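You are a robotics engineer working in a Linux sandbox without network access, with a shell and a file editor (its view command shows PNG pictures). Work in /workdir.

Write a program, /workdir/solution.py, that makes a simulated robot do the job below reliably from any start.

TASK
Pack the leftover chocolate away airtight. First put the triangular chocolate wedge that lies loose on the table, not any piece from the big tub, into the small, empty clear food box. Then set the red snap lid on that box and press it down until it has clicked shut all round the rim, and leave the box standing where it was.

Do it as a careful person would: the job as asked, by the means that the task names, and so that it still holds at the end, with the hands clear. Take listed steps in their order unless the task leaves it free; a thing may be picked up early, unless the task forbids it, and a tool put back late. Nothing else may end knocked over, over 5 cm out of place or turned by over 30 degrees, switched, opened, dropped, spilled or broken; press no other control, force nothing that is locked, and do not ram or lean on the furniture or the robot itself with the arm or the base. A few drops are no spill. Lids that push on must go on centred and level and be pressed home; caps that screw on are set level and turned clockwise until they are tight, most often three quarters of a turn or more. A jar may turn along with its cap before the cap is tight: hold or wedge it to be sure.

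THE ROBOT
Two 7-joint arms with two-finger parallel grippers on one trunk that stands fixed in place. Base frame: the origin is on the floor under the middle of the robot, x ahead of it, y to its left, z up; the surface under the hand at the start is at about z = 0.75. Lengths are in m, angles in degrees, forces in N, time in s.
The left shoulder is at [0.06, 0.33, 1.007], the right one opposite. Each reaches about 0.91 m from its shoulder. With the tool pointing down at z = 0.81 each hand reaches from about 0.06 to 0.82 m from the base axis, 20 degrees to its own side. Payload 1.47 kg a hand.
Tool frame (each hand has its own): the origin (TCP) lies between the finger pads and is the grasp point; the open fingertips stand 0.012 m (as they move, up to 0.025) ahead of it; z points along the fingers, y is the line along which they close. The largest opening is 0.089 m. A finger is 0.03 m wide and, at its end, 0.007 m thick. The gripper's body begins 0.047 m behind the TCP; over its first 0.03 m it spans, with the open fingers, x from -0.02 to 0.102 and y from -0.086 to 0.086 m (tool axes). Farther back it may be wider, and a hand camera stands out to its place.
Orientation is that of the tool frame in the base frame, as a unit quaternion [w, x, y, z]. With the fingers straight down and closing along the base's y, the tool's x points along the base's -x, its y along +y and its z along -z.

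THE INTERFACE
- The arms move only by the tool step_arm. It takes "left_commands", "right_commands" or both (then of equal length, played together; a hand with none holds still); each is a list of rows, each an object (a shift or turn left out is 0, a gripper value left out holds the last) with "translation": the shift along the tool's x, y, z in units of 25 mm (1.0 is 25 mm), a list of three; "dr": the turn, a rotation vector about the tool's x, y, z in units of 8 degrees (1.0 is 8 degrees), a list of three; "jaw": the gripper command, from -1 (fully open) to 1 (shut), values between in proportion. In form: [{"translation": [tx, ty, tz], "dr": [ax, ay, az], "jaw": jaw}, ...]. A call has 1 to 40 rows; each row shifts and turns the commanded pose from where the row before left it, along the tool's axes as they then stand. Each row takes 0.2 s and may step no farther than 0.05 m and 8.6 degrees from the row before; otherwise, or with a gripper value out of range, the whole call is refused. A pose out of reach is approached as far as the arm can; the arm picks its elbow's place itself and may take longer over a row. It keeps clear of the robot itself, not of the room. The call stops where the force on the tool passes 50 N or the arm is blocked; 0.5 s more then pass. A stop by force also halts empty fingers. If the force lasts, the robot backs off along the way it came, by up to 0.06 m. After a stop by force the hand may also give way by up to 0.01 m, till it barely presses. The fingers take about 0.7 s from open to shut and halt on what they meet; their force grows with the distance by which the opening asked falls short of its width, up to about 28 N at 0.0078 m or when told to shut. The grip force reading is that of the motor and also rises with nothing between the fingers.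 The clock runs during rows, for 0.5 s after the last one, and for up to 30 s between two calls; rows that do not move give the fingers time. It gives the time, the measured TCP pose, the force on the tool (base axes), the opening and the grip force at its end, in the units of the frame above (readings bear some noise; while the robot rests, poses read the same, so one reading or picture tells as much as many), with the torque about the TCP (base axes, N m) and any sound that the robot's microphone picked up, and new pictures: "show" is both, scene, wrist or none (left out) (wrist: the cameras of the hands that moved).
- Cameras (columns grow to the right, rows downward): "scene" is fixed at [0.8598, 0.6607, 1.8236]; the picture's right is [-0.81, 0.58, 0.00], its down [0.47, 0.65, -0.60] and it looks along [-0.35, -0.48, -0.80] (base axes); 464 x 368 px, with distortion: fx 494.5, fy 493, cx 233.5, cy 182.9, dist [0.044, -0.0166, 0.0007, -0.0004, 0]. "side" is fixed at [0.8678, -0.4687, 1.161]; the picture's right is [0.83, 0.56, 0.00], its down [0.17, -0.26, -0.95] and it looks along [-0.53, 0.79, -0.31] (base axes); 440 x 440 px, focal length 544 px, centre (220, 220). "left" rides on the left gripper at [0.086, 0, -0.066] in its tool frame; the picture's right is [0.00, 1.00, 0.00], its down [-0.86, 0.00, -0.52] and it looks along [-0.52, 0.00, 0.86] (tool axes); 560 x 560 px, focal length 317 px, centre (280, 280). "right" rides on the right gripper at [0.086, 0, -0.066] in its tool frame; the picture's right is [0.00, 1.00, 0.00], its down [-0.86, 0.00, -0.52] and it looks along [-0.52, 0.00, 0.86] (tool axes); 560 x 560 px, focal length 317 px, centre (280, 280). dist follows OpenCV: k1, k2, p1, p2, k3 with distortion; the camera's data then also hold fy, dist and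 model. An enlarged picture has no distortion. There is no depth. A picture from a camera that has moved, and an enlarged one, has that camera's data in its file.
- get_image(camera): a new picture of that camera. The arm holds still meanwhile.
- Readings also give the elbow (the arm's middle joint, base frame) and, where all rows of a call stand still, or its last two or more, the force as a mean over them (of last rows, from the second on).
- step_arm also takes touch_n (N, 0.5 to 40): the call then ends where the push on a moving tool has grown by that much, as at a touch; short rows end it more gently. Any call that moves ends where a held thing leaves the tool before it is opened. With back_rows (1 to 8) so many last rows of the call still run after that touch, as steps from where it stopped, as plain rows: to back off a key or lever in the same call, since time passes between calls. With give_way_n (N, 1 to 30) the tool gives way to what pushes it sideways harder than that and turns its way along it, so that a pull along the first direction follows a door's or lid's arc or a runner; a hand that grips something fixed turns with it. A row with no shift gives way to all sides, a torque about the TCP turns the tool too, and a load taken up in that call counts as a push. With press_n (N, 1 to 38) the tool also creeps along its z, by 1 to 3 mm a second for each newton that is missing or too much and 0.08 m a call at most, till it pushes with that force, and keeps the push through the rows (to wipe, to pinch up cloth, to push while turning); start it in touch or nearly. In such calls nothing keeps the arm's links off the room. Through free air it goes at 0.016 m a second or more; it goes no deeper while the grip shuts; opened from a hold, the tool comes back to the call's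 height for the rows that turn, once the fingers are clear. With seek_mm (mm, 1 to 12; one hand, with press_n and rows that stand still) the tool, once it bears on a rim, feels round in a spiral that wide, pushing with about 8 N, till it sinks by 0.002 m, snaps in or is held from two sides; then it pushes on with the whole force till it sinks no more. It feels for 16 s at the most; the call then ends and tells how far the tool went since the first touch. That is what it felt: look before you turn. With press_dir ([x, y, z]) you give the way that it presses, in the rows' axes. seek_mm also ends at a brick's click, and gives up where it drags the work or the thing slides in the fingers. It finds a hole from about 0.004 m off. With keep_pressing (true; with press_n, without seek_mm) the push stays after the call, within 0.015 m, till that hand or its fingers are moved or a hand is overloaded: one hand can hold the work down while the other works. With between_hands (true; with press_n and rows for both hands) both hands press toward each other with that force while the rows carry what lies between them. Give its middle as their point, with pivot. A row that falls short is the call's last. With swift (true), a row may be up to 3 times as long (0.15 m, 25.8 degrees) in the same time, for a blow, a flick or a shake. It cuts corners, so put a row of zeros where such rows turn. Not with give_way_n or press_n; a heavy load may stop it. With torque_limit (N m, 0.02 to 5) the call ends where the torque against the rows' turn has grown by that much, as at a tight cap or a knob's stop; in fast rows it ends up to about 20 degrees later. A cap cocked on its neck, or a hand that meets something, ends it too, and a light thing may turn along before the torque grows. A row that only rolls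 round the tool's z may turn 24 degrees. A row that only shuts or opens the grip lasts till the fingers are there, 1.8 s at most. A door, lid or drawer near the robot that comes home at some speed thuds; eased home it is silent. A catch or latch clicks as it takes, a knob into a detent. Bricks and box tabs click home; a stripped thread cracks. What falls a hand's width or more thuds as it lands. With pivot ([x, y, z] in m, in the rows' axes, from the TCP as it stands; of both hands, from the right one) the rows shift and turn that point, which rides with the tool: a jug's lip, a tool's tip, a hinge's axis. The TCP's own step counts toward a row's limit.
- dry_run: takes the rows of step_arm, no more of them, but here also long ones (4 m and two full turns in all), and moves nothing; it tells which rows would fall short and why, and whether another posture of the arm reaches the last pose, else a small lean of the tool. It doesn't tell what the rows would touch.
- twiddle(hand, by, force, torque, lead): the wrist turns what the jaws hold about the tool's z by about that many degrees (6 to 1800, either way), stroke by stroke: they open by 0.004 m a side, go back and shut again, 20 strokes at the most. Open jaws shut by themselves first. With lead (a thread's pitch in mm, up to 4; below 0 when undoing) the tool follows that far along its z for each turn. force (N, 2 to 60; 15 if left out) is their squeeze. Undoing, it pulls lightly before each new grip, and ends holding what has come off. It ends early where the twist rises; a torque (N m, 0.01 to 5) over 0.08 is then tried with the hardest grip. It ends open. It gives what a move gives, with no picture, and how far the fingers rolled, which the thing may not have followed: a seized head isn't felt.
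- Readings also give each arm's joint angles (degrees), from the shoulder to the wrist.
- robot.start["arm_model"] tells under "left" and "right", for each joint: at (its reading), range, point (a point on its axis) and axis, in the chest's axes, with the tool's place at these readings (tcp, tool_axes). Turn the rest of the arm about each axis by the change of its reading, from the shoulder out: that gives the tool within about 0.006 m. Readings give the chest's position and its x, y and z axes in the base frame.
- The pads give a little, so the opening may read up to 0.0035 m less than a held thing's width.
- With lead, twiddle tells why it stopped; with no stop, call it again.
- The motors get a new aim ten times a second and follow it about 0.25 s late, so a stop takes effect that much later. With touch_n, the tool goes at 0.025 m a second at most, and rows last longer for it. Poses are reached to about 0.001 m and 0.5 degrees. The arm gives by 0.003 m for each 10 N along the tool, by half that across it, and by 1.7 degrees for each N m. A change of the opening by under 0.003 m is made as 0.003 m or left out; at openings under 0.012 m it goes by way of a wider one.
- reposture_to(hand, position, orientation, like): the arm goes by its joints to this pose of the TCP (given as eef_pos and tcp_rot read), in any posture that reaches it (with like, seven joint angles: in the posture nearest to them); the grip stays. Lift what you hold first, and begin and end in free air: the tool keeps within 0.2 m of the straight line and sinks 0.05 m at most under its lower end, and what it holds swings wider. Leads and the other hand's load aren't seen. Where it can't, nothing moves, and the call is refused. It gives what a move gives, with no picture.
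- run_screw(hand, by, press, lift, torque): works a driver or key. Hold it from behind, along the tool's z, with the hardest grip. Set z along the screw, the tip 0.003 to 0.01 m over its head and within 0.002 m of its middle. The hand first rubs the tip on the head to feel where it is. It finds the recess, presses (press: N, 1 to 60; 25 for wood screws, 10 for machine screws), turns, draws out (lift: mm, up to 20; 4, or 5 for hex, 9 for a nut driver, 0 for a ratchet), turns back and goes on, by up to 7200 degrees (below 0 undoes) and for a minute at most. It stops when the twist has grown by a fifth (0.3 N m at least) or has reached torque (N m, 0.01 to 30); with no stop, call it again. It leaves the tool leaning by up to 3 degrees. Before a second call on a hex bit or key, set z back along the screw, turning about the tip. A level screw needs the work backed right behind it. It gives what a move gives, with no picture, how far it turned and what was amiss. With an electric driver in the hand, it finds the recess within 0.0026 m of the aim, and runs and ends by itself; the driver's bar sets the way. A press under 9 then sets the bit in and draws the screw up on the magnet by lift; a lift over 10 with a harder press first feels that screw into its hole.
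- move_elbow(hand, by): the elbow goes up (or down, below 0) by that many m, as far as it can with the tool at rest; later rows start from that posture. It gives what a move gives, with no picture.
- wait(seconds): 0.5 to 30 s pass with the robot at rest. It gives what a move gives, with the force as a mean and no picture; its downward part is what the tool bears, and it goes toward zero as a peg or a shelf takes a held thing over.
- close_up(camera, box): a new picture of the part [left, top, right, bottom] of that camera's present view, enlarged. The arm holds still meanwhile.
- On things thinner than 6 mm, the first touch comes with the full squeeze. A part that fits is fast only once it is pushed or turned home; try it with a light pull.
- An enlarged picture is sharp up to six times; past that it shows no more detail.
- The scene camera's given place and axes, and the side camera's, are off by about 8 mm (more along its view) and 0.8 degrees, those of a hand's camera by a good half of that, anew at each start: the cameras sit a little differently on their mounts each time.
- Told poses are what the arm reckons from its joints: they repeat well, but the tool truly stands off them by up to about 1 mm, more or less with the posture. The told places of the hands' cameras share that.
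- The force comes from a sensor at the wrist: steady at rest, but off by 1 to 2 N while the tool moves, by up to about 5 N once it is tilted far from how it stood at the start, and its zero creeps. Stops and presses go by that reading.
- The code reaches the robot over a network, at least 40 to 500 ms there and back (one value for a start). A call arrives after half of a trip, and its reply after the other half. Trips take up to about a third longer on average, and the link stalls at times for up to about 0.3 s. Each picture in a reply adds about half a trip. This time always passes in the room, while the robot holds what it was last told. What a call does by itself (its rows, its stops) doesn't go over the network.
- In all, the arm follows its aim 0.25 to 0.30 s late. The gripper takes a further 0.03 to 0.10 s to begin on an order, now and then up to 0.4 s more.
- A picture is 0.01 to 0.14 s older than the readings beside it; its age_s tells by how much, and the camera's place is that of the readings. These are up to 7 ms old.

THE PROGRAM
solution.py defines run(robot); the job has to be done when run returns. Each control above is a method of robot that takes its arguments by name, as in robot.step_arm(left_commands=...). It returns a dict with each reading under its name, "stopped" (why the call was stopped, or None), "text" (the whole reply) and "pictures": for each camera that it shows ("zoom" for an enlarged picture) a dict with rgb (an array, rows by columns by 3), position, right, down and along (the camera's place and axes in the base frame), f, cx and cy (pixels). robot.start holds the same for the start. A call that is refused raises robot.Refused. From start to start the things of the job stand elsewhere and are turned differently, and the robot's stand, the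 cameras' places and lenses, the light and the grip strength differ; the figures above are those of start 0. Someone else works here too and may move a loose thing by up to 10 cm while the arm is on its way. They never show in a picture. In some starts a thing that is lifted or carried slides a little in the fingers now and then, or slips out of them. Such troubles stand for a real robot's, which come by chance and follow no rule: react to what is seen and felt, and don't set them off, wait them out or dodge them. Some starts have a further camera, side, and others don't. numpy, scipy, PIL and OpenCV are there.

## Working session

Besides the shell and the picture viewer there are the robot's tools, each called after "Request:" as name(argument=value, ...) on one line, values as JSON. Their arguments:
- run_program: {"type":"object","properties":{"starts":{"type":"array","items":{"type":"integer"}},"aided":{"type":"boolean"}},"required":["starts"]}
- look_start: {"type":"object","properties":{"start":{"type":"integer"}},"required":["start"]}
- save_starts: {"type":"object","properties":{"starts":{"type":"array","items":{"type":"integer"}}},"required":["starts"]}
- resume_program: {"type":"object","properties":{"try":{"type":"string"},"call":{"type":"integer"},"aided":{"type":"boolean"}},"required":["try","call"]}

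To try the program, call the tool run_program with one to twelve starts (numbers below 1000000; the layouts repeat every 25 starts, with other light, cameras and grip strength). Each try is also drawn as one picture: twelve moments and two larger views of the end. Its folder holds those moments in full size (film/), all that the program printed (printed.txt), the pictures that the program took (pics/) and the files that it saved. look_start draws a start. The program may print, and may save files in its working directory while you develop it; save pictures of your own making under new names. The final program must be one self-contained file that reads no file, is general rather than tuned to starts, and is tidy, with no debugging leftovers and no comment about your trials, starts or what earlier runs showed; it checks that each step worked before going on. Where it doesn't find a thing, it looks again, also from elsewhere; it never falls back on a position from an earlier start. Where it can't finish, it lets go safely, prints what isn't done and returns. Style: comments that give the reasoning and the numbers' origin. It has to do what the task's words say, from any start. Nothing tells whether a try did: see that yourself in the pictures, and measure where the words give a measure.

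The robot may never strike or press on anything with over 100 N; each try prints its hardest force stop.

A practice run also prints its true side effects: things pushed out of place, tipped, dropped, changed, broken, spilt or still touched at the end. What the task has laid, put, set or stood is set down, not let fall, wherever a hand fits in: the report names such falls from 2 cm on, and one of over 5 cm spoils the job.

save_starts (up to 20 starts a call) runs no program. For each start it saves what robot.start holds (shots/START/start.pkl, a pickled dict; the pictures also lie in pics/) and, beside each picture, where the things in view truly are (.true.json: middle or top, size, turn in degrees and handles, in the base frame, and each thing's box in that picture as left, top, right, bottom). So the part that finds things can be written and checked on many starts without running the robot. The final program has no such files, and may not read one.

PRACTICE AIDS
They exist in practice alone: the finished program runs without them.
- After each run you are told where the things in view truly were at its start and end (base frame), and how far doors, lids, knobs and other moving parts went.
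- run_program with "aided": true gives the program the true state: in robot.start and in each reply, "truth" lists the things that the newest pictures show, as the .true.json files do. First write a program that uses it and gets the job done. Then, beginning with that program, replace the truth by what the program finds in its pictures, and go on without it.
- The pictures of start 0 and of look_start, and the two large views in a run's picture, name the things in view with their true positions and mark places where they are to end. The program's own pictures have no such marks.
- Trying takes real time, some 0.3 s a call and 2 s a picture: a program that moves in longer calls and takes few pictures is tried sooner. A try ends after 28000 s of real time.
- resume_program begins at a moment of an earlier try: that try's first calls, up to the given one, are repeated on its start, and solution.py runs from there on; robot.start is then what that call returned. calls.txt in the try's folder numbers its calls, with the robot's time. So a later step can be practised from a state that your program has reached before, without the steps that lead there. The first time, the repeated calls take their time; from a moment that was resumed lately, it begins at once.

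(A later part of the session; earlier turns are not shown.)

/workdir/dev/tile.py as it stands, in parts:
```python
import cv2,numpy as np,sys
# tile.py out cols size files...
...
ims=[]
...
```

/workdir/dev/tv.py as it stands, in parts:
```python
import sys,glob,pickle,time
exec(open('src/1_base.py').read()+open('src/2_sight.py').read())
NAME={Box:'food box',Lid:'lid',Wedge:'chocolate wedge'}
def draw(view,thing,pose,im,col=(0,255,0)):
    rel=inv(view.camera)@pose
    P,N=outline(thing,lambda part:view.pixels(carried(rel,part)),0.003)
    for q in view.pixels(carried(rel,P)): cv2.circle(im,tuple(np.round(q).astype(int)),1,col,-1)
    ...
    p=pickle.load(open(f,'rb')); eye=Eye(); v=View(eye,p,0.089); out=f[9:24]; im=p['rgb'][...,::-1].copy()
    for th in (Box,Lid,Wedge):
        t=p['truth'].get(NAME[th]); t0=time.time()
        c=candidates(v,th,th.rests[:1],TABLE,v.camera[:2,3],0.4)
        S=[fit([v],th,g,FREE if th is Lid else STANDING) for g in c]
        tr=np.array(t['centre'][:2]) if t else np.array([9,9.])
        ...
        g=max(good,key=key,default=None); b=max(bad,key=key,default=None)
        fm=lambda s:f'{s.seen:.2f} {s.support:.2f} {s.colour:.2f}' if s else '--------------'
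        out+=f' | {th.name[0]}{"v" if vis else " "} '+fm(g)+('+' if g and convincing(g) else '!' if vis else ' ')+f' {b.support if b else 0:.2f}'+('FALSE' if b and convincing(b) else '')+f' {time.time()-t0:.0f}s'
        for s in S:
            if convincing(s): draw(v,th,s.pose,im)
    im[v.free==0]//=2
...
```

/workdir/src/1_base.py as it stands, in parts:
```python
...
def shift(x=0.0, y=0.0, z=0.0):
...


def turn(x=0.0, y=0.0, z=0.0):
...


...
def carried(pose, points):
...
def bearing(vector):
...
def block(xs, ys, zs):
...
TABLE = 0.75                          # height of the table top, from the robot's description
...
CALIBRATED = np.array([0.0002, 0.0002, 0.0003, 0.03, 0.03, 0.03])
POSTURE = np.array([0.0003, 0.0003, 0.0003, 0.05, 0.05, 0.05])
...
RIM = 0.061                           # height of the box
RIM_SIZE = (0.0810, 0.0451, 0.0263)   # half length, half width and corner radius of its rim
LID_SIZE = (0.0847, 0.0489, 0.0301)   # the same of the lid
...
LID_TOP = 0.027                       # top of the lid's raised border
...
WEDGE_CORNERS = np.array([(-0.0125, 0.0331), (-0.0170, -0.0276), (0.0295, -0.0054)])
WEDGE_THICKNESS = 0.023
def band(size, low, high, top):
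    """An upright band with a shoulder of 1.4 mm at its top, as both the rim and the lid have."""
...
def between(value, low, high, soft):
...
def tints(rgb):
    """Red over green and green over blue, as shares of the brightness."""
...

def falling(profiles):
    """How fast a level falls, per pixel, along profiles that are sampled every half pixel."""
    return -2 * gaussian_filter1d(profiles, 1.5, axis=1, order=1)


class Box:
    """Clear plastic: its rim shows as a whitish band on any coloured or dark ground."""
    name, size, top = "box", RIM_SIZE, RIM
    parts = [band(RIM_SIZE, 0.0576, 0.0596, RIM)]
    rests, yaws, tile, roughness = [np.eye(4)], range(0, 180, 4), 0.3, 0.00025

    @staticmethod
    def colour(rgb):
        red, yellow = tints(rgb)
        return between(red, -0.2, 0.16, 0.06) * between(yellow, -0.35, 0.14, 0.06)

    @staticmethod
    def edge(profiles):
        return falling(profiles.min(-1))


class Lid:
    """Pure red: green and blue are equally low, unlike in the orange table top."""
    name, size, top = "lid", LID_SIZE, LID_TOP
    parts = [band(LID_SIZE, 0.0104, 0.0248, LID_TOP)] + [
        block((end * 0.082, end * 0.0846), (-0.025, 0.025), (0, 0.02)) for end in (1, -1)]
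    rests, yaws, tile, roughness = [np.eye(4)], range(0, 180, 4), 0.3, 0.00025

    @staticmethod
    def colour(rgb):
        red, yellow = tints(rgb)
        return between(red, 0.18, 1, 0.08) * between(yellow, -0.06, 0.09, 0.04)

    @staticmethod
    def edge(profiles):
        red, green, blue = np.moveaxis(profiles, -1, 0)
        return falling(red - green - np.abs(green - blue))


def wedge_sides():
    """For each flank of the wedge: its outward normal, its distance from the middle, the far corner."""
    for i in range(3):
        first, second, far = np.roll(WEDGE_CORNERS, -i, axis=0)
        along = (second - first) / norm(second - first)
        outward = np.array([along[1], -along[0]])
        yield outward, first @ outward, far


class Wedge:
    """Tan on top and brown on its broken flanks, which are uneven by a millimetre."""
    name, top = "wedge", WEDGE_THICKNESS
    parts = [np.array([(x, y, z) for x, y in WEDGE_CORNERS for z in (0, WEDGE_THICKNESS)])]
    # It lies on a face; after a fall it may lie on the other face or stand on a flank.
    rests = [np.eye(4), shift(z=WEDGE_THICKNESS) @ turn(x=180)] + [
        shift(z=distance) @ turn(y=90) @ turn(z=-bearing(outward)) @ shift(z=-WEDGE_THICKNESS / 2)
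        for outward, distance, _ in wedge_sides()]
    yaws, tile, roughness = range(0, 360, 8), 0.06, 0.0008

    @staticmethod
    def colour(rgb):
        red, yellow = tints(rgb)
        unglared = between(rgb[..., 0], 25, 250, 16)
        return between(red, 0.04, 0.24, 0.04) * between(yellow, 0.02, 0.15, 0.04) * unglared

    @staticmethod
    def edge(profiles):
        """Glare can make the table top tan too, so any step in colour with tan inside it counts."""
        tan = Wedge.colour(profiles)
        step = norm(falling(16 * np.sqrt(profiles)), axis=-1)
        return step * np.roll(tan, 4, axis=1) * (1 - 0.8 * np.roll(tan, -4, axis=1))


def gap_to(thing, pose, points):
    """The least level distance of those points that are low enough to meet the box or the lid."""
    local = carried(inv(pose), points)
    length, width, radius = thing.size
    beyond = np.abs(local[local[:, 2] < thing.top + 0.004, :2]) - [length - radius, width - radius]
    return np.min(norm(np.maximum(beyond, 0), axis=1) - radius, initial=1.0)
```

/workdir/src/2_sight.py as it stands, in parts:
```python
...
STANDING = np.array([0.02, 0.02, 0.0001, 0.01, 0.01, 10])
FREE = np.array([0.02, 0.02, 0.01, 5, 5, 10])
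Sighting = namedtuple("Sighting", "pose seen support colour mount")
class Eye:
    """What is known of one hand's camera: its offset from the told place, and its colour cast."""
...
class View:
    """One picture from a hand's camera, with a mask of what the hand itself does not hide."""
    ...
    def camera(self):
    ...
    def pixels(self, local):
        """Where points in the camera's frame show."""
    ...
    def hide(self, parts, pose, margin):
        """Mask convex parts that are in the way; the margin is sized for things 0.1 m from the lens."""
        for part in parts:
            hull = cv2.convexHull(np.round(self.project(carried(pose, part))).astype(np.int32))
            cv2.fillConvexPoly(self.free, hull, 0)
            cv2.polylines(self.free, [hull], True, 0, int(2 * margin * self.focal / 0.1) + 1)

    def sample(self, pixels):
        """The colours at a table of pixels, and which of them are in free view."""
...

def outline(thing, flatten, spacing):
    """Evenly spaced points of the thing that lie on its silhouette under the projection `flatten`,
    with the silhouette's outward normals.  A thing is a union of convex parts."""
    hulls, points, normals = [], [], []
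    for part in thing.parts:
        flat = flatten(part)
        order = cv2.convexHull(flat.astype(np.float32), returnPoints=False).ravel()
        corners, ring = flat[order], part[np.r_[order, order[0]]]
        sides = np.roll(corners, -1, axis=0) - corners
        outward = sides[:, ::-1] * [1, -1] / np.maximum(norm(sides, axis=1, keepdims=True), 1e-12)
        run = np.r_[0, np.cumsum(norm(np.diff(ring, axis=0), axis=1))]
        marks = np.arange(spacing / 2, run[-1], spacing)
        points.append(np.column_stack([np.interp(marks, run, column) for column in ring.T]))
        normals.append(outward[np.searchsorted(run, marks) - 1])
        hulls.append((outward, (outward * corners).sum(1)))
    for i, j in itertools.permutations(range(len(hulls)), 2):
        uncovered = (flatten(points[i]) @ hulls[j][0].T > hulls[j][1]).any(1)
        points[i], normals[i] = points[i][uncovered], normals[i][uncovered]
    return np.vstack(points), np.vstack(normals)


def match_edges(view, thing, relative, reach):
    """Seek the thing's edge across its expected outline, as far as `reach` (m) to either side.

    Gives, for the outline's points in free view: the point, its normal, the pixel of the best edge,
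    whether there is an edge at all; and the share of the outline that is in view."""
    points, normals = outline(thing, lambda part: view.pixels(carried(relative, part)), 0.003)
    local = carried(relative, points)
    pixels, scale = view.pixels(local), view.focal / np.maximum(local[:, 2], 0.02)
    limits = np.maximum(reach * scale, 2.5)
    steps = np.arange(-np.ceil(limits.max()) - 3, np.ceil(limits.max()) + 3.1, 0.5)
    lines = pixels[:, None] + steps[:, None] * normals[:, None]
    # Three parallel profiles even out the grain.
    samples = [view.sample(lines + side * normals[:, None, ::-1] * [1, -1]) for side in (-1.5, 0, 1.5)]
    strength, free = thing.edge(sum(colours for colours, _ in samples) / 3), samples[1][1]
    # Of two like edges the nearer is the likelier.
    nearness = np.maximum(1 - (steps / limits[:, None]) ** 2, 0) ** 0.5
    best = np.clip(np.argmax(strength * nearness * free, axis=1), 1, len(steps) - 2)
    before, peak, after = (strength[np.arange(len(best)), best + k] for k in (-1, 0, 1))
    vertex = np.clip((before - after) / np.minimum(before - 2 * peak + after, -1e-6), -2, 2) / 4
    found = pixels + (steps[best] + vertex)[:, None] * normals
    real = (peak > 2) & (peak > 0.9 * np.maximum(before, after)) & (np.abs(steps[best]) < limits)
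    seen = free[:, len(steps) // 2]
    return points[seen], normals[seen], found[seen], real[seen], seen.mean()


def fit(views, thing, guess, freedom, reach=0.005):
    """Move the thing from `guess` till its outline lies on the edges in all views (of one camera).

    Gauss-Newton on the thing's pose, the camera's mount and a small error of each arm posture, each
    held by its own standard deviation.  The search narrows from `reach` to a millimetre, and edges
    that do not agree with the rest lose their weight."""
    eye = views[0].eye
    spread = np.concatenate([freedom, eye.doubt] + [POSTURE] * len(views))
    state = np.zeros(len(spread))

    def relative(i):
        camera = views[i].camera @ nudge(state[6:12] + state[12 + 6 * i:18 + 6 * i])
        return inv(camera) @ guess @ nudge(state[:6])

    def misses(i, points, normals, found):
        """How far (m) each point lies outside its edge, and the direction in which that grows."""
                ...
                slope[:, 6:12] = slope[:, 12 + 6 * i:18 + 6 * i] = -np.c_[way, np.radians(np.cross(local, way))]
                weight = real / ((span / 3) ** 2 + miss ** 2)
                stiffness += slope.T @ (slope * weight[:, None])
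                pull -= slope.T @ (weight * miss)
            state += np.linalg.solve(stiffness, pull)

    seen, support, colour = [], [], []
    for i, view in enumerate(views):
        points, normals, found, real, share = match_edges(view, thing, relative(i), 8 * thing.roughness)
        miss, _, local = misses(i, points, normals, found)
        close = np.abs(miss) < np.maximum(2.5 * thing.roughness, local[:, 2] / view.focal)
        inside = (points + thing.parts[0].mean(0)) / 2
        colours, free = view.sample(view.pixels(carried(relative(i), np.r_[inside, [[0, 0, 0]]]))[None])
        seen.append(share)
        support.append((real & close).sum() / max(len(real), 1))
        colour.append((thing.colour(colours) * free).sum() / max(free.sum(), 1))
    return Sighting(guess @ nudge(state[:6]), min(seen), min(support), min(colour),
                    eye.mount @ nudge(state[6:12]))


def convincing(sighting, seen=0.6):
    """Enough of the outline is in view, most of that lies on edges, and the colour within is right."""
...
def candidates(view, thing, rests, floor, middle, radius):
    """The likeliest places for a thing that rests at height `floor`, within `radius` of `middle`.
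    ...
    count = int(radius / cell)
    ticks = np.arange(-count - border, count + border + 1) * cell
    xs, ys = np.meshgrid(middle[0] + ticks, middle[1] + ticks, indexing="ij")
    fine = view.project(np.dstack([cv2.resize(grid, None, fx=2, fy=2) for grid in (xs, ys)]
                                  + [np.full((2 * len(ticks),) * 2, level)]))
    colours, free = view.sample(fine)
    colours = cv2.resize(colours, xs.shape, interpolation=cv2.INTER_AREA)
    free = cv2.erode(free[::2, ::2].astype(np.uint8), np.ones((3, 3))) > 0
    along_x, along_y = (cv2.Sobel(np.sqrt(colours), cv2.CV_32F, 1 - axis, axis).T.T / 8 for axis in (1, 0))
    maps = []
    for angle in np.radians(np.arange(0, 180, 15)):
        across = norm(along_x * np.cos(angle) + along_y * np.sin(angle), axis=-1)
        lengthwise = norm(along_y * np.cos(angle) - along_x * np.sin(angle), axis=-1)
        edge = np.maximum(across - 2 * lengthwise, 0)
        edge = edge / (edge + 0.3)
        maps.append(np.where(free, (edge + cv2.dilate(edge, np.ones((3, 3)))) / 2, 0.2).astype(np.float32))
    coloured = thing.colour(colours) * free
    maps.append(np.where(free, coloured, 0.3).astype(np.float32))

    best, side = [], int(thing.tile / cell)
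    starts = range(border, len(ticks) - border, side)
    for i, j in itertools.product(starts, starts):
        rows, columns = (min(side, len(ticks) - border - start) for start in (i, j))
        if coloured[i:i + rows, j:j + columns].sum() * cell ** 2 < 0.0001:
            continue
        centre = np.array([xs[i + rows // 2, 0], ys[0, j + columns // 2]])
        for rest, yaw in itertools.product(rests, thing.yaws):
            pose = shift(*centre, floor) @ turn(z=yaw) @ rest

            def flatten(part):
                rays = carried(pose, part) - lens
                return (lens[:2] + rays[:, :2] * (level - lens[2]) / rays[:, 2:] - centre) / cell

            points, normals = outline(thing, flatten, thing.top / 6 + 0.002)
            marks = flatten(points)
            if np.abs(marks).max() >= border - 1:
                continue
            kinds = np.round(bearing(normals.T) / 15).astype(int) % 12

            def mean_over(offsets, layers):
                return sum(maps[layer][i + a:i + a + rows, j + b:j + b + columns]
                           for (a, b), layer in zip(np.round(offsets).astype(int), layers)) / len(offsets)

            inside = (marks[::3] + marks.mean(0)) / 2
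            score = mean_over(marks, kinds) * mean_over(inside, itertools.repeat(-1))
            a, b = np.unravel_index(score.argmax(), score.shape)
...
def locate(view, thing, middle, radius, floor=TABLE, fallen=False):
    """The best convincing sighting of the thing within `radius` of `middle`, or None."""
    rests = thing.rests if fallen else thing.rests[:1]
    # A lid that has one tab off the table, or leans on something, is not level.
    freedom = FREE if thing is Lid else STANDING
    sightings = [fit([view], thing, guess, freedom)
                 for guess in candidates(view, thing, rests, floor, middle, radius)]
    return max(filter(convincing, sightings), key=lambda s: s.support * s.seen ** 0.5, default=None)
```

View /workdir/view/a.png

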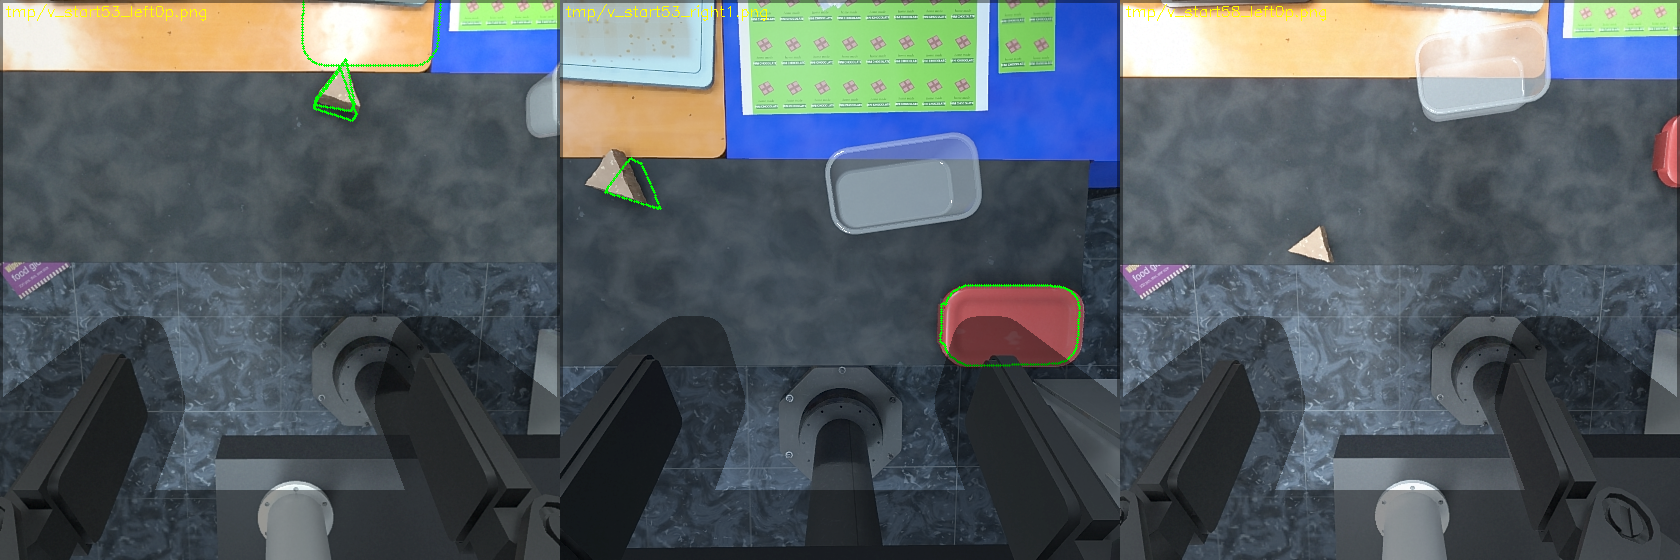

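```bash
cd /workdir; python - <<'E'
import re
s=open('src/1_base.py').read()
s=s.replace('''        unglared = between(rgb[..., 0], 25, 250, 16)
        return between(red, 0.04, 0.24, 0.04) * between(yellow, 0.02, 0.15, 0.04) * unglared''','''        return between(red, 0.04, 0.24, 0.04) * between(yellow, 0.02, 0.15, 0.04)''')
open('src/1_base.py','w').write(s)
s=open('src/2_sight.py').read()
s=s.replace('''    spread = np.concatenate([freedom, eye.doubt] + [POSTURE] * len(views))''','''    # The wedge is too small and too rough to tell anything about the mount.
    spread = np.concatenate([freedom, CALIBRATED if thing is Wedge else eye.doubt] + [POSTURE] * len(views))''')
s=s.replace('.T.T / 8',' / 8')
open('src/2_sight.py','w').write(s)
s=open('dev/tv.py').read()
s=s.replace('''def draw(view,thing,pose,im,col=(0,255,0)):
    rel=inv(view.camera)@pose''','''def draw(view,thing,pose,im,col=(0,255,0),mount=None):
    rel=inv(view.camera if mount is None else view.told@mount)@pose''')
s=s.replace("            if convincing(s): draw(v,th,s.pose,im)","            if s is g or convincing(s): draw(v,th,s.pose,im,(0,255,0) if convincing(s) else (0,0,255),s.mount)")
s=s.replace("""+f' {time.time()-t0:.0f}s'""","""+(f' e{1000*norm(g.pose[:2,3]-tr):2.0f}' if g else '    ')""")
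open('dev/tv.py','w').write(s)
E
export OMP_NUM_THREADS=1 OPENBLAS_NUM_THREADS=1; python dev/tv.py 'runs/023*/*.pkl' > /tmp/a.txt & python dev/tv.py 'runs/024*/*.pkl' > /tmp/b.txt; wait; cat /tmp/a.txt /tmp/b.txt | grep -E '!|FALSE'; cat /tmp/a.txt /tmp/b.txt | wc -l
```

```text
start50/left0.p | bv 1.00 0.99 1.00+ 0.70FALSE e 8 | l  0.47 0.99 1.00  0.30 e 4 | wv 1.00 0.71 1.00+ 0.57 e15
start52/left0.p | b  0.70 0.66 1.00+ 0.67FALSE e25 | l  --------------  0.00     | wv 1.00 0.75 1.00+ 0.49 e 4
start53/left0.p | b  --------------  0.72FALSE     | l  --------------  0.00     | wv 1.00 0.85 1.00+ 0.31 e 7
start53/right1. | bv 1.00 0.55 1.00! 0.77 e 2 | lv 0.67 0.86 1.00+ 0.68 e 5 | wv 1.00 0.69 1.00+ 0.47 e23
start54/left1.p | b  1.00 1.00 1.00+ 0.45 e 6 | lv 0.69 0.98 1.00+ 0.28 e 7 | wv 1.00 0.83 1.00+ 0.65FALSE e 3
start55/left1.p | b  0.97 1.00 1.00+ 0.45 e 2 | lv 0.87 0.99 1.00+ 0.35 e 5 | wv 1.00 0.62 1.00! 0.60 e 5
start56/left0.p | bv 1.00 1.00 1.00+ 0.65FALSE e 4 | l  --------------  0.00     | wv 1.00 0.64 1.00! 0.54 e12
start58/left0.p | bv 1.00 0.55 1.00! 0.51 e21 | l  --------------  0.14     | wv 1.00 0.96 1.00+ 0.40 e16
start59/left0.p | bv 1.00 1.00 1.00+ 0.69FALSE e 5 | l  --------------  0.00     | wv 1.00 1.00 1.00+ 0.38 e 5
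start61/left0.p | bv 1.00 0.98 1.00+ 0.53 e22 | l  --------------  0.00     | wv 1.00 1.00 1.00+ 0.65FALSE e17
start61/right0. | b  --------------  0.65FALSE     | lv 1.00 1.00 1.00+ 0.38 e 6 | w  --------------  0.38    
start62/left0.p | bv 0.67 0.98 1.00+ 0.73FALSE e 4 | l  --------------  0.00     | wv 1.00 0.85 1.00+ 0.53 e 8
start70/left0.p | bv 1.00 1.00 1.00+ 0.68FALSE e 5 | l  --------------  0.00     | wv 1.00 0.67 1.00+ 0.50 e 6
start70/right0. | bv 1.00 1.00 1.00+ 0.82 e 2 | lv 1.00 0.99 1.00+ 0.25 e 5 | wv 0.89 0.55 1.00! 0.38 e14
start70/right1. | b  0.69 0.60 1.00  0.48 e 7 | lv 0.76 0.99 1.00+ 0.31 e 5 | wv 1.00 0.62 1.00! 0.61 e11
start73/left0.p | bv 0.61 1.00 1.00+ 0.69FALSE e 2 | l  --------------  0.00     | wv 1.00 0.90 1.00+ 0.59 e 9
start74/left0.p | bv 1.00 1.00 1.00+ 0.71FALSE e 2 | l  --------------  0.14     | wv 1.00 0.99 1.00+ 0.40 e 5
96
```

```bash
cd /workdir; python dev/tile.py view/a.png 3 640 /tmp/v_start50_left0p.png /tmp/v_start53_right1.png /tmp/v_start58_left0p.png /tmp/v_start55_left1p.png /tmp/v_start56_left0p.png /tmp/v_start70_right1.png
```

```text
(no output)
```

View /workdir/view/a.png

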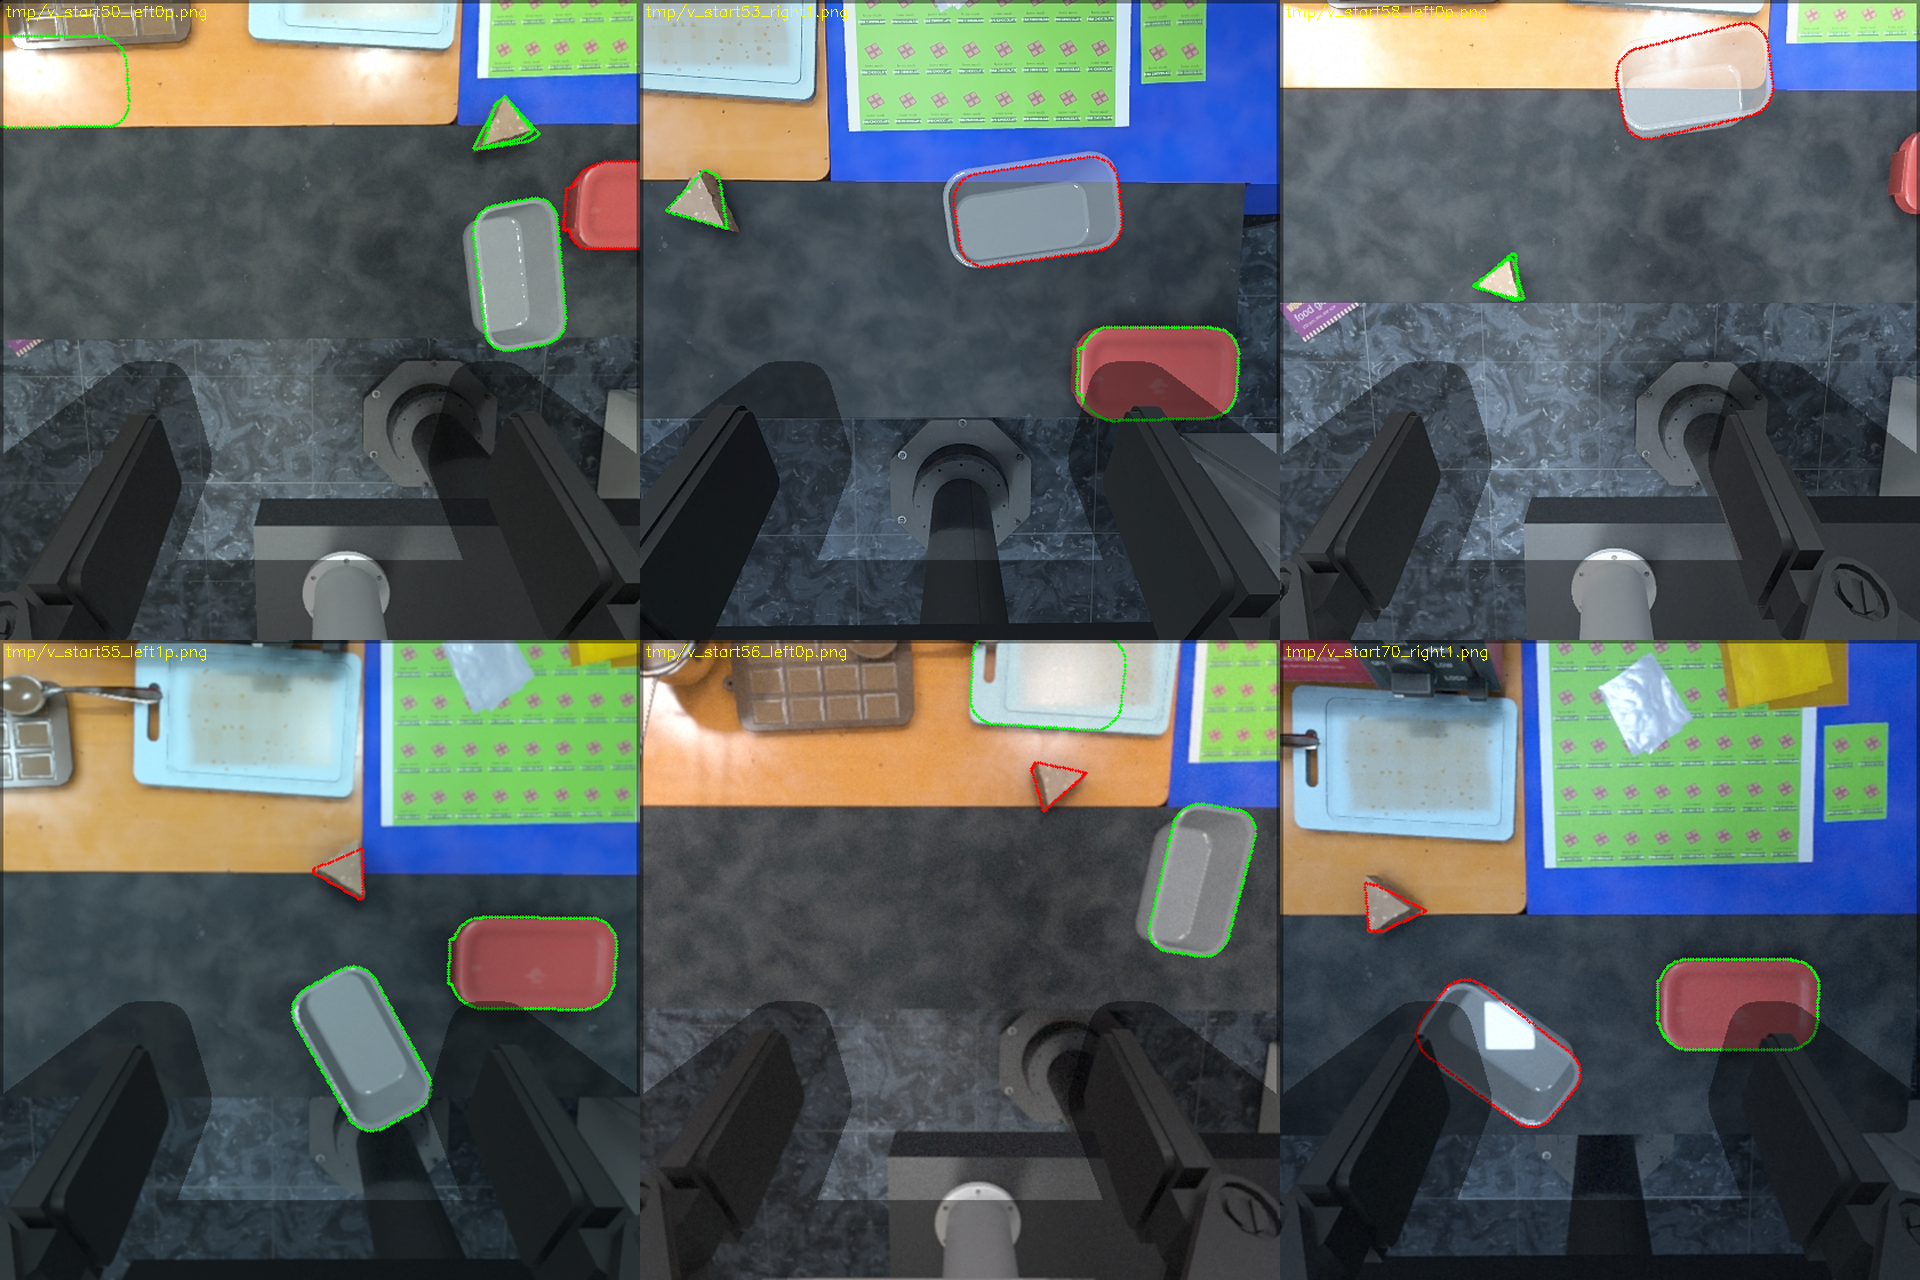

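```bash
cd /workdir; python - <<'E'
s=open('src/1_base.py').read()
a=s.index('def falling('); b=s.index('def wedge_sides')
s=s[:a]+'''def falling(profiles):
    """How fast a level falls, per pixel, along profiles that are sampled every half pixel."""
    return -2 * gaussian_filter1d(profiles, 1.5, axis=1, order=1)


class Thing:
    """What the eye needs to know of a thing.

    parts: its convex parts.  level: a measure of colour that falls at its outline.  colour: how well
    a colour suits it, from 0 to 1.  rests, yaws, tile: the poses tried in a search, and the patch
    over which its silhouette keeps its shape.  roughness: how closely its edge follows the model."""
    rests, yaws, tile, roughness = [np.eye(4)], range(0, 180, 4), 0.3, 0.00025

    def shown(self, pose):
        """The parts whose silhouette is to be matched."""
        return self.parts

    def step(self, fall):
        """How strong an edge is, given the fall of the level across it."""
        return fall[..., 0]

    def edge(self, profiles):
        return self.step(falling(self.level(profiles)))

    def suits(self, near, deep):
        """Whether the colours 2.5 and 9 mm within the outline are right."""
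        return self.colour(deep)


class Box(Thing):
    """Clear plastic: its 5 mm wide rim shows as a whitish band on any dark or coloured ground."""
    name, size, top = "box", RIM_SIZE, RIM
    parts = [band(RIM_SIZE, 0.0576, 0.0596, RIM)]

    def level(self, rgb):
        return rgb.min(-1, keepdims=True)

    def colour(self, rgb):
        red, yellow = tints(rgb)
        return between(red, -0.2, 0.16, 0.06) * between(yellow, -0.35, 0.14, 0.06)

    def suits(self, near, deep):
        return self.colour(near) * (near.min(-1) > 1.03 * deep.min(-1))


class Lid(Thing):
    """Pure red: green and blue are equally low, unlike in the orange table top."""
    name, size, top = "lid", LID_SIZE, LID_TOP
    parts = [band(LID_SIZE, 0.0104, 0.0248, LID_TOP)] + [
        block((end * 0.082, end * 0.0846), (-0.025, 0.025), (0, 0.02)) for end in (1, -1)]

    def level(self, rgb):
        return rgb[..., :1] - rgb[..., 1:2] - np.abs(rgb[..., 1:2] - rgb[..., 2:])

    def colour(self, rgb):
        red, yellow = tints(rgb)
        return between(red, 0.16, 1, 0.08) * between(yellow, -0.06, 0.09, 0.04)


'''+s[b:]
a=s.index('class Wedge'); b=s.index('def gap_to')
s=s[:a]+'''class Wedge(Thing):
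    """Tan on its faces and brown on its broken flanks, which are uneven by a millimetre."""
    name, top = "wedge", WEDGE_THICKNESS
    faces = [np.c_[WEDGE_CORNERS, np.full(3, z)] for z in (0, WEDGE_THICKNESS)]
    parts = [np.vstack(faces)]
    # It lies on a face; after a fall it may lie on the other face or stand on a flank.
    rests = [np.eye(4), shift(z=WEDGE_THICKNESS) @ turn(x=180)] + [
        shift(z=distance) @ turn(y=90) @ turn(z=-bearing(outward)) @ shift(z=-WEDGE_THICKNESS / 2)
        for outward, distance, _ in wedge_sides()]
    yaws, tile, roughness = range(0, 360, 8), 0.06, 0.0006

    def shown(self, pose):
        """The upper face stands out better than the flanks do against a dark table."""
        return [self.faces[int(pose[2, 2] > 0)]] if abs(pose[2, 2]) > 0.7 else self.parts

    def level(self, rgb):
        return 12 * np.sqrt(rgb)

    def step(self, fall):
        """The ground may be lighter or darker, so any step in colour counts."""
        return norm(fall, axis=-1)

    def edge(self, profiles):
        tan = self.colour(profiles)
        return super().edge(profiles) * np.roll(tan, 4, axis=1) * (1 - 0.5 * np.roll(tan, -4, axis=1))

    def colour(self, rgb):
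        red, yellow = tints(rgb)
        return between(red, 0.04, 0.24, 0.04) * between(yellow, 0.02, 0.15, 0.04)


BOX, LID, WEDGE = Box(), Lid(), Wedge()


'''+s[b:]
open('src/1_base.py','w').write(s)
s=open('src/2_sight.py').read()
s=s.replace('def outline(thing, flatten, spacing):','def outline(parts, flatten, spacing):').replace('''"""Evenly spaced points of the thing that lie on its silhouette under the projection `flatten`,
    with the silhouette's outward normals.  A thing is a union of convex parts."""''','''"""Evenly spaced points on the silhouette of some convex parts under the projection `flatten`,
    with the silhouette's outward normals."""''').replace('    for part in thing.parts:\n        flat','    for part in parts:\n        flat')
s=s.replace('''    points, normals = outline(thing, lambda part: view.pixels(carried(relative, part)), 0.003)''','''    points, normals = outline(thing.shown(view.camera @ relative),
                              lambda part: view.pixels(carried(relative, part)), 0.003)''')
s=s.replace('def match_edges(view, thing, relative, reach):','def match_edges(view, thing, relative, reach, least=2.5):').replace('as far as `reach` (m) to either side.','`reach` m but `least` pixels to either side.').replace('np.maximum(reach * scale, 2.5)','np.maximum(reach * scale, least)')
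s=s.replace('thing is Wedge','thing is WEDGE').replace('thing is Lid','thing is LID')
a=s.index('        points, normals, found, real, share = match_edges'); b=s.index('    return Sighting(')
s=s[:a]+'''        # Sought widely enough that a random pattern would seldom offer an edge just in the right place.
        points, normals, found, real, share = match_edges(view, thing, relative(i), 0.004, 5)
        miss, _, local = misses(i, points, normals, found)
        pixel = local[:, 2] / view.focal
        close = np.abs(miss) < np.maximum(2.5 * thing.roughness, pixel)
        inward = np.multiply.outer([0.0025, 0.009], normals / pixel[:, None])
        seen.append(share)
        support.append((real & close).mean() if share else 0)
        colour.append(thing.suits(*view.sample(view.pixels(local) - inward)[0]).mean() if share else 0)
'''+s[b:]
a=s.index('    along_x, along_y = '); b=s.index('    coloured = ')
s=s[:a]+'''    levels = thing.level(colours)
    fall_x, fall_y = (-cv2.Sobel(levels, cv2.CV_32F, *order).reshape(levels.shape) / 8 for order in ((0, 1), (1, 0)))
    maps = []
    for angle in np.radians(np.arange(0, 360, 15)):
        across = thing.step(fall_x * np.cos(angle) + fall_y * np.sin(angle))
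        lengthwise = norm(fall_y * np.cos(angle) - fall_x * np.sin(angle), axis=-1)
        edge = np.maximum(across - 2 * lengthwise, 0)
        edge = edge / (edge + 4)
        maps.append(np.where(free, (edge + cv2.dilate(edge, np.ones((3, 3)))) / 2, 0.2).astype(np.float32))
'''+s[b:]
s=s.replace('outline(thing, flatten, thing.top / 6 + 0.002)','outline(thing.shown(pose), flatten, 0.006)').replace('.astype(int) % 12','.astype(int) % 24')
s=s.replace('''    sightings = [fit([view], thing, guess, freedom)
''','''    # Until the camera is calibrated, things may look a few per cent too large or too small.
    sightings = [fit([view], thing, guess, freedom, 0.005 + view.eye.doubt[2] / 2)
''')
open('src/2_sight.py','w').write(s)
s=open('dev/tv.py').read()
s=s.replace("NAME={Box:'food box',Lid:'lid',Wedge:'chocolate wedge'}","NAME={BOX:'food box',LID:'lid',WEDGE:'chocolate wedge'}").replace('(Box,Lid,Wedge)','(BOX,LID,WEDGE)').replace('th is Lid else STANDING)','th is LID else STANDING,0.01)').replace('outline(thing,','outline(thing.shown(pose),')
s=s.replace("""f' {b.support if b else 0:.2f}'""","""(f' [{b.support:.2f} {b.colour:.2f}]' if b else '')""")
open('dev/tv.py','w').write(s)
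E
export OMP_NUM_THREADS=1 OPENBLAS_NUM_THREADS=1; python dev/tv.py 'runs/023*/*.pkl' > /tmp/a.txt & python dev/tv.py 'runs/024*/*.pkl' > /tmp/b.txt; wait; cat /tmp/a.txt /tmp/b.txt | grep -E '!|FALSE'; cat /tmp/a.txt /tmp/b.txt | wc -l
cat > dev/st.py <<'E'
import re,numpy as np
L=open('/tmp/a.txt').read()+open('/tmp/b.txt').read()
for k in 'blw':
    g=np.array([[float(x) for x in m] for m in re.findall(rf'\| {k}v (\d\.\d\d) (\d\.\d\d) (\d\.\d\d)',L)])
    b=np.array([[float(x) for x in m] for m in re.findall(rf'\| {k}[v ] [^\[|]*\[(\d\.\d\d) (\d\.\d\d)',L)])
    print(k,len(g),'sup',np.sort(g[:,1])[:8],'col',np.sort(g[:,2])[:8]); b=b[np.argsort(-b.min(1))]; print('  false',b[:6].tolist())
E
python dev/st.py
```

```text
start50/left1.p | b  0.90 1.00 1.00+ [0.58 0.44] e 5 | lv 0.87 0.99 1.00+ [0.46 0.80] e 5 | wv 1.00 0.55 0.87! [0.61 0.77] e14
start53/left1.p | bv 0.71 1.00 1.00+ [0.52 0.10] e 1 | l  0.34 0.98 1.00  [0.54 0.89] e 4 | wv 1.00 0.61 0.96! [0.46 0.97] e 7
start58/left0.p | bv 1.00 0.90 0.95+ [0.70 0.04] e16 | l  --------------  [0.40 0.53]     | wv 1.00 1.00 0.92+ [0.68 0.73]FALSE e17
start58/right1. | bv 0.84 1.00 0.99+ [0.68 0.07] e 4 | lv 1.00 0.98 1.00+ [0.22 0.39] e 4 | w  --------------  [0.68 0.92]FALSE    
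start60/left0.p | bv 1.00 0.97 1.00+ [0.55 0.45] e10 | l  0.61 0.99 1.00+ [0.36 0.78] e 3 | wv 1.00 0.59 0.90! [0.46 0.94] e 6
start60/right1. | bv 1.00 0.98 0.98+ [0.67 0.42] e10 | lv 1.00 1.00 1.00+ [0.24 0.41] e 3 | w  --------------  [0.83 0.91]FALSE    
start61/left0.p | bv 1.00 0.99 1.00+ [0.54 0.42] e22 | l  --------------  [0.73 0.00]     | wv 1.00 0.64 0.91! [0.48 0.69] e16
start61/right1. | bv 0.88 0.99 1.00+ [0.61 0.10] e 4 | lv 1.00 0.97 1.00+ [0.33 0.73] e 4 | w  0.59 0.91 0.91  [0.65 0.98]FALSE e18
start62/left0.p | bv 0.67 0.98 0.99+ [0.81 0.37] e 4 | l  --------------  [0.78 0.00]     | wv 1.00 0.59 0.91! [0.55 1.00] e 8
start62/left1.p | b  --------------  [0.51 0.56]     | l  0.42 0.99 1.00  [0.78 0.98] e 3 | wv 1.00 0.59 0.92! [0.59 0.87] e 6
start64/left1.p | b  --------------  [0.45 0.51]     | l  0.37 0.97 1.00  [0.52 0.84] e 2 | wv 1.00 0.55 0.92! [0.48 0.94] e13
start68/right1. | bv 1.00 0.99 0.99+ [0.50 0.41] e 7 | lv 0.67 0.98 0.99+ [0.69 0.96] e 5 | wv 1.00 0.54 0.93! [0.43 0.85] e 1
start73/left0.p | bv 0.61 1.00 1.00+ [0.68 0.57] e 2 | l  --------------  [0.82 0.00]     | wv 1.00 0.62 0.95! [0.73 1.00]FALSE e 9
start73/right0. | bv 1.00 0.81 0.97+ [0.53 0.35] e 5 | lv 0.94 0.99 1.00+ e 1 | w  0.66 0.73 0.91+ [0.97 0.87]FALSE e24
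start74/right0. | bv 1.00 0.53 0.60! [0.61 0.33] e14 | lv 1.00 1.00 1.00+ [0.20 0.32] e 3 | w  --------------  [0.82 0.75]    
96
b 70 sup [0.53 0.81 0.84 0.86 0.88 0.9  0.93 0.94] col [0.6  0.78 0.79 0.82 0.83 0.84 0.86 0.93]
  false [[0.77, 0.81], [0.86, 0.65], [0.85, 0.63], [0.6, 0.6], [0.6, 0.6], [0.68, 0.57]]
l 57 sup [0.88 0.89 0.91 0.94 0.96 0.97 0.97 0.97] col [0.99 0.99 0.99 1.   1.   1.   1.   1.  ]
  false [[1.0, 1.0], [0.99, 1.0], [1.0, 0.99], [0.93, 0.96], [0.78, 0.98], [0.77, 0.99]]
w 68 sup [0.54 0.55 0.55 0.59 0.59 0.59 0.61 0.62] col [0.87 0.9  0.9  0.9  0.9  0.9  0.91 0.91]
  false [[0.97, 0.87], [0.83, 0.91], [0.82, 0.75], [0.73, 1.0], [0.68, 0.73], [0.68, 0.92]]
```

```bash
cd /workdir; cat > dev/crop.py <<'E'
import sys; sys.path.insert(0,'dev')
from tv import *
ims=[]
for a in sys.argv[1:]:
    st,nm,k=a.split(':'); th={'b':BOX,'l':LID,'w':WEDGE}[k]
    f=glob.glob(f'runs/02[234]_start{st}/{nm}.pkl')[0]; p=pickle.load(open(f,'rb')); v=View(Eye(),p,0.089)
    c=candidates(v,th,th.rests[:1],TABLE,v.camera[:2,3],0.4); S=[fit([v],th,g,FREE if th is LID else STANDING,0.01) for g in c]
    s=max(S,key=lambda s:s.support*s.seen**.5*(s.colour>.5)); print(a,[(round(x.support,2),round(bearing(x.pose[:2,0])),round(bearing(g[:2,0])),np.round(x.pose[:2,3],3).tolist()) for x,g in zip(S,c)],p['truth'].get(NAME[th],{}).get('yaw'))
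    rel=inv(v.told@s.mount)@s.pose; P,N,F,real,_=match_edges(v,th,rel,0.004,5); U=v.pixels(carried(rel,P))
    r=40 if th is WEDGE else 100; K=400/(2*r); o=U.mean(0)-r
    im=cv2.warpAffine(p['rgb'][...,::-1].copy(),np.array([[K,0,-K*o[0]],[0,K,-K*o[1]]]),(400,400),flags=cv2.INTER_CUBIC)
    for u,q,ok in zip(U,F,real):
        cv2.circle(im,tuple(np.round((u-o)*K).astype(int)),2,(0,255,0),-1)
        if ok: cv2.circle(im,tuple(np.round((q-o)*K).astype(int)),2,(0,0,255),-1)
    cv2.putText(im,a+f' {s.support:.2f}',(5,20),0,.6,(0,255,255)); ims.append(im)
while len(ims)%4: ims.append(ims[0]*0)
cv2.imwrite('view/a.png',np.vstack([np.hstack(ims[i:i+4]) for i in range(0,len(ims),4)]))
E
python dev/crop.py 50:left1:w 53:left1:w 60:left0:w 64:left1:w 68:right1:w 60:right1:w 73:right0:w 74:right0:b
```

```text
50:left1:w [(np.float64(0.43), 17, 24, [0.693, 0.144]), (np.float64(0.48), 144, 144, [0.693, 0.14]), (np.float64(0.55), -98, -104, [0.693, 0.143]), (np.float64(0.61), 98, 88, [0.855, 0.519]), (np.float64(0.38), -25, -32, [0.766, 0.212])] 20.0
53:left1:w [(np.float64(0.61), 116, 120, [0.722, 0.281]), (np.float64(0.5), -4, -8, [0.72, 0.281]), (np.float64(0.54), -125, -128, [0.721, 0.285]), (np.float64(0.46), -24, -32, [0.889, 0.478]), (np.float64(0.45), 96, 96, [0.885, 0.475])] 116.0
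60:left0:w [(np.float64(0.48), 99, 104, [0.63, 0.388]), (np.float64(0.57), -17, -16, [0.629, 0.389]), (np.float64(0.59), -137, -136, [0.632, 0.39]), (np.float64(0.46), -17, -16, [0.79, 0.622]), (np.float64(0.38), -138, -136, [0.791, 0.622])] 103.0
64:left1:w [(np.float64(0.46), -146, -144, [0.637, 0.08]), (np.float64(0.45), -21, -24, [0.632, 0.084]), (np.float64(0.55), 101, 96, [0.632, 0.084]), (np.float64(0.48), 96, 96, [0.829, 0.465]), (np.float64(0.39), -24, -32, [0.842, 0.469])] -144.0
68:right1:w [(np.float64(0.32), 40, 48, [0.555, -0.026]), (np.float64(0.54), -84, -80, [0.556, -0.023]), (np.float64(0.54), 158, 160, [0.563, -0.025]), (np.float64(0.43), -179, -176, [0.768, 0.325]), (np.float64(0.35), 61, 48, [0.766, 0.336])] 44.0
60:right1:w [(np.float64(0.43), -180, -176, [0.77, 0.323]), (np.float64(0.83), -128, -120, [0.625, 0.358]), (np.float64(0.55), 103, 112, [0.622, 0.357]), (np.float64(0.32), 60, 48, [0.769, 0.342]), (np.float64(0.36), -52, -48, [0.769, 0.319])] 103.0
73:right0:w [(np.float64(0.97), 144, 144, [0.605, 0.268]), (np.float64(0.73), 18, 24, [0.604, 0.269]), (np.float64(0.45), -93, -96, [0.606, 0.271]), (np.float64(0.42), -179, -176, [0.709, 0.256]), (np.float64(0.37), 61, 64, [0.706, 0.256])] 144.0
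74:right0:b [(np.float64(0.53), 35, 32, [0.589, 0.115]), (np.float64(0.61), 90, 92, [0.28, -0.184]), (np.float64(0.38), 32, 32, [0.603, 0.097]), (np.float64(0.51), 32, 36, [0.554, 0.085]), (np.float64(0.31), 116, 116, [0.539, 0.131])] -148.0
```

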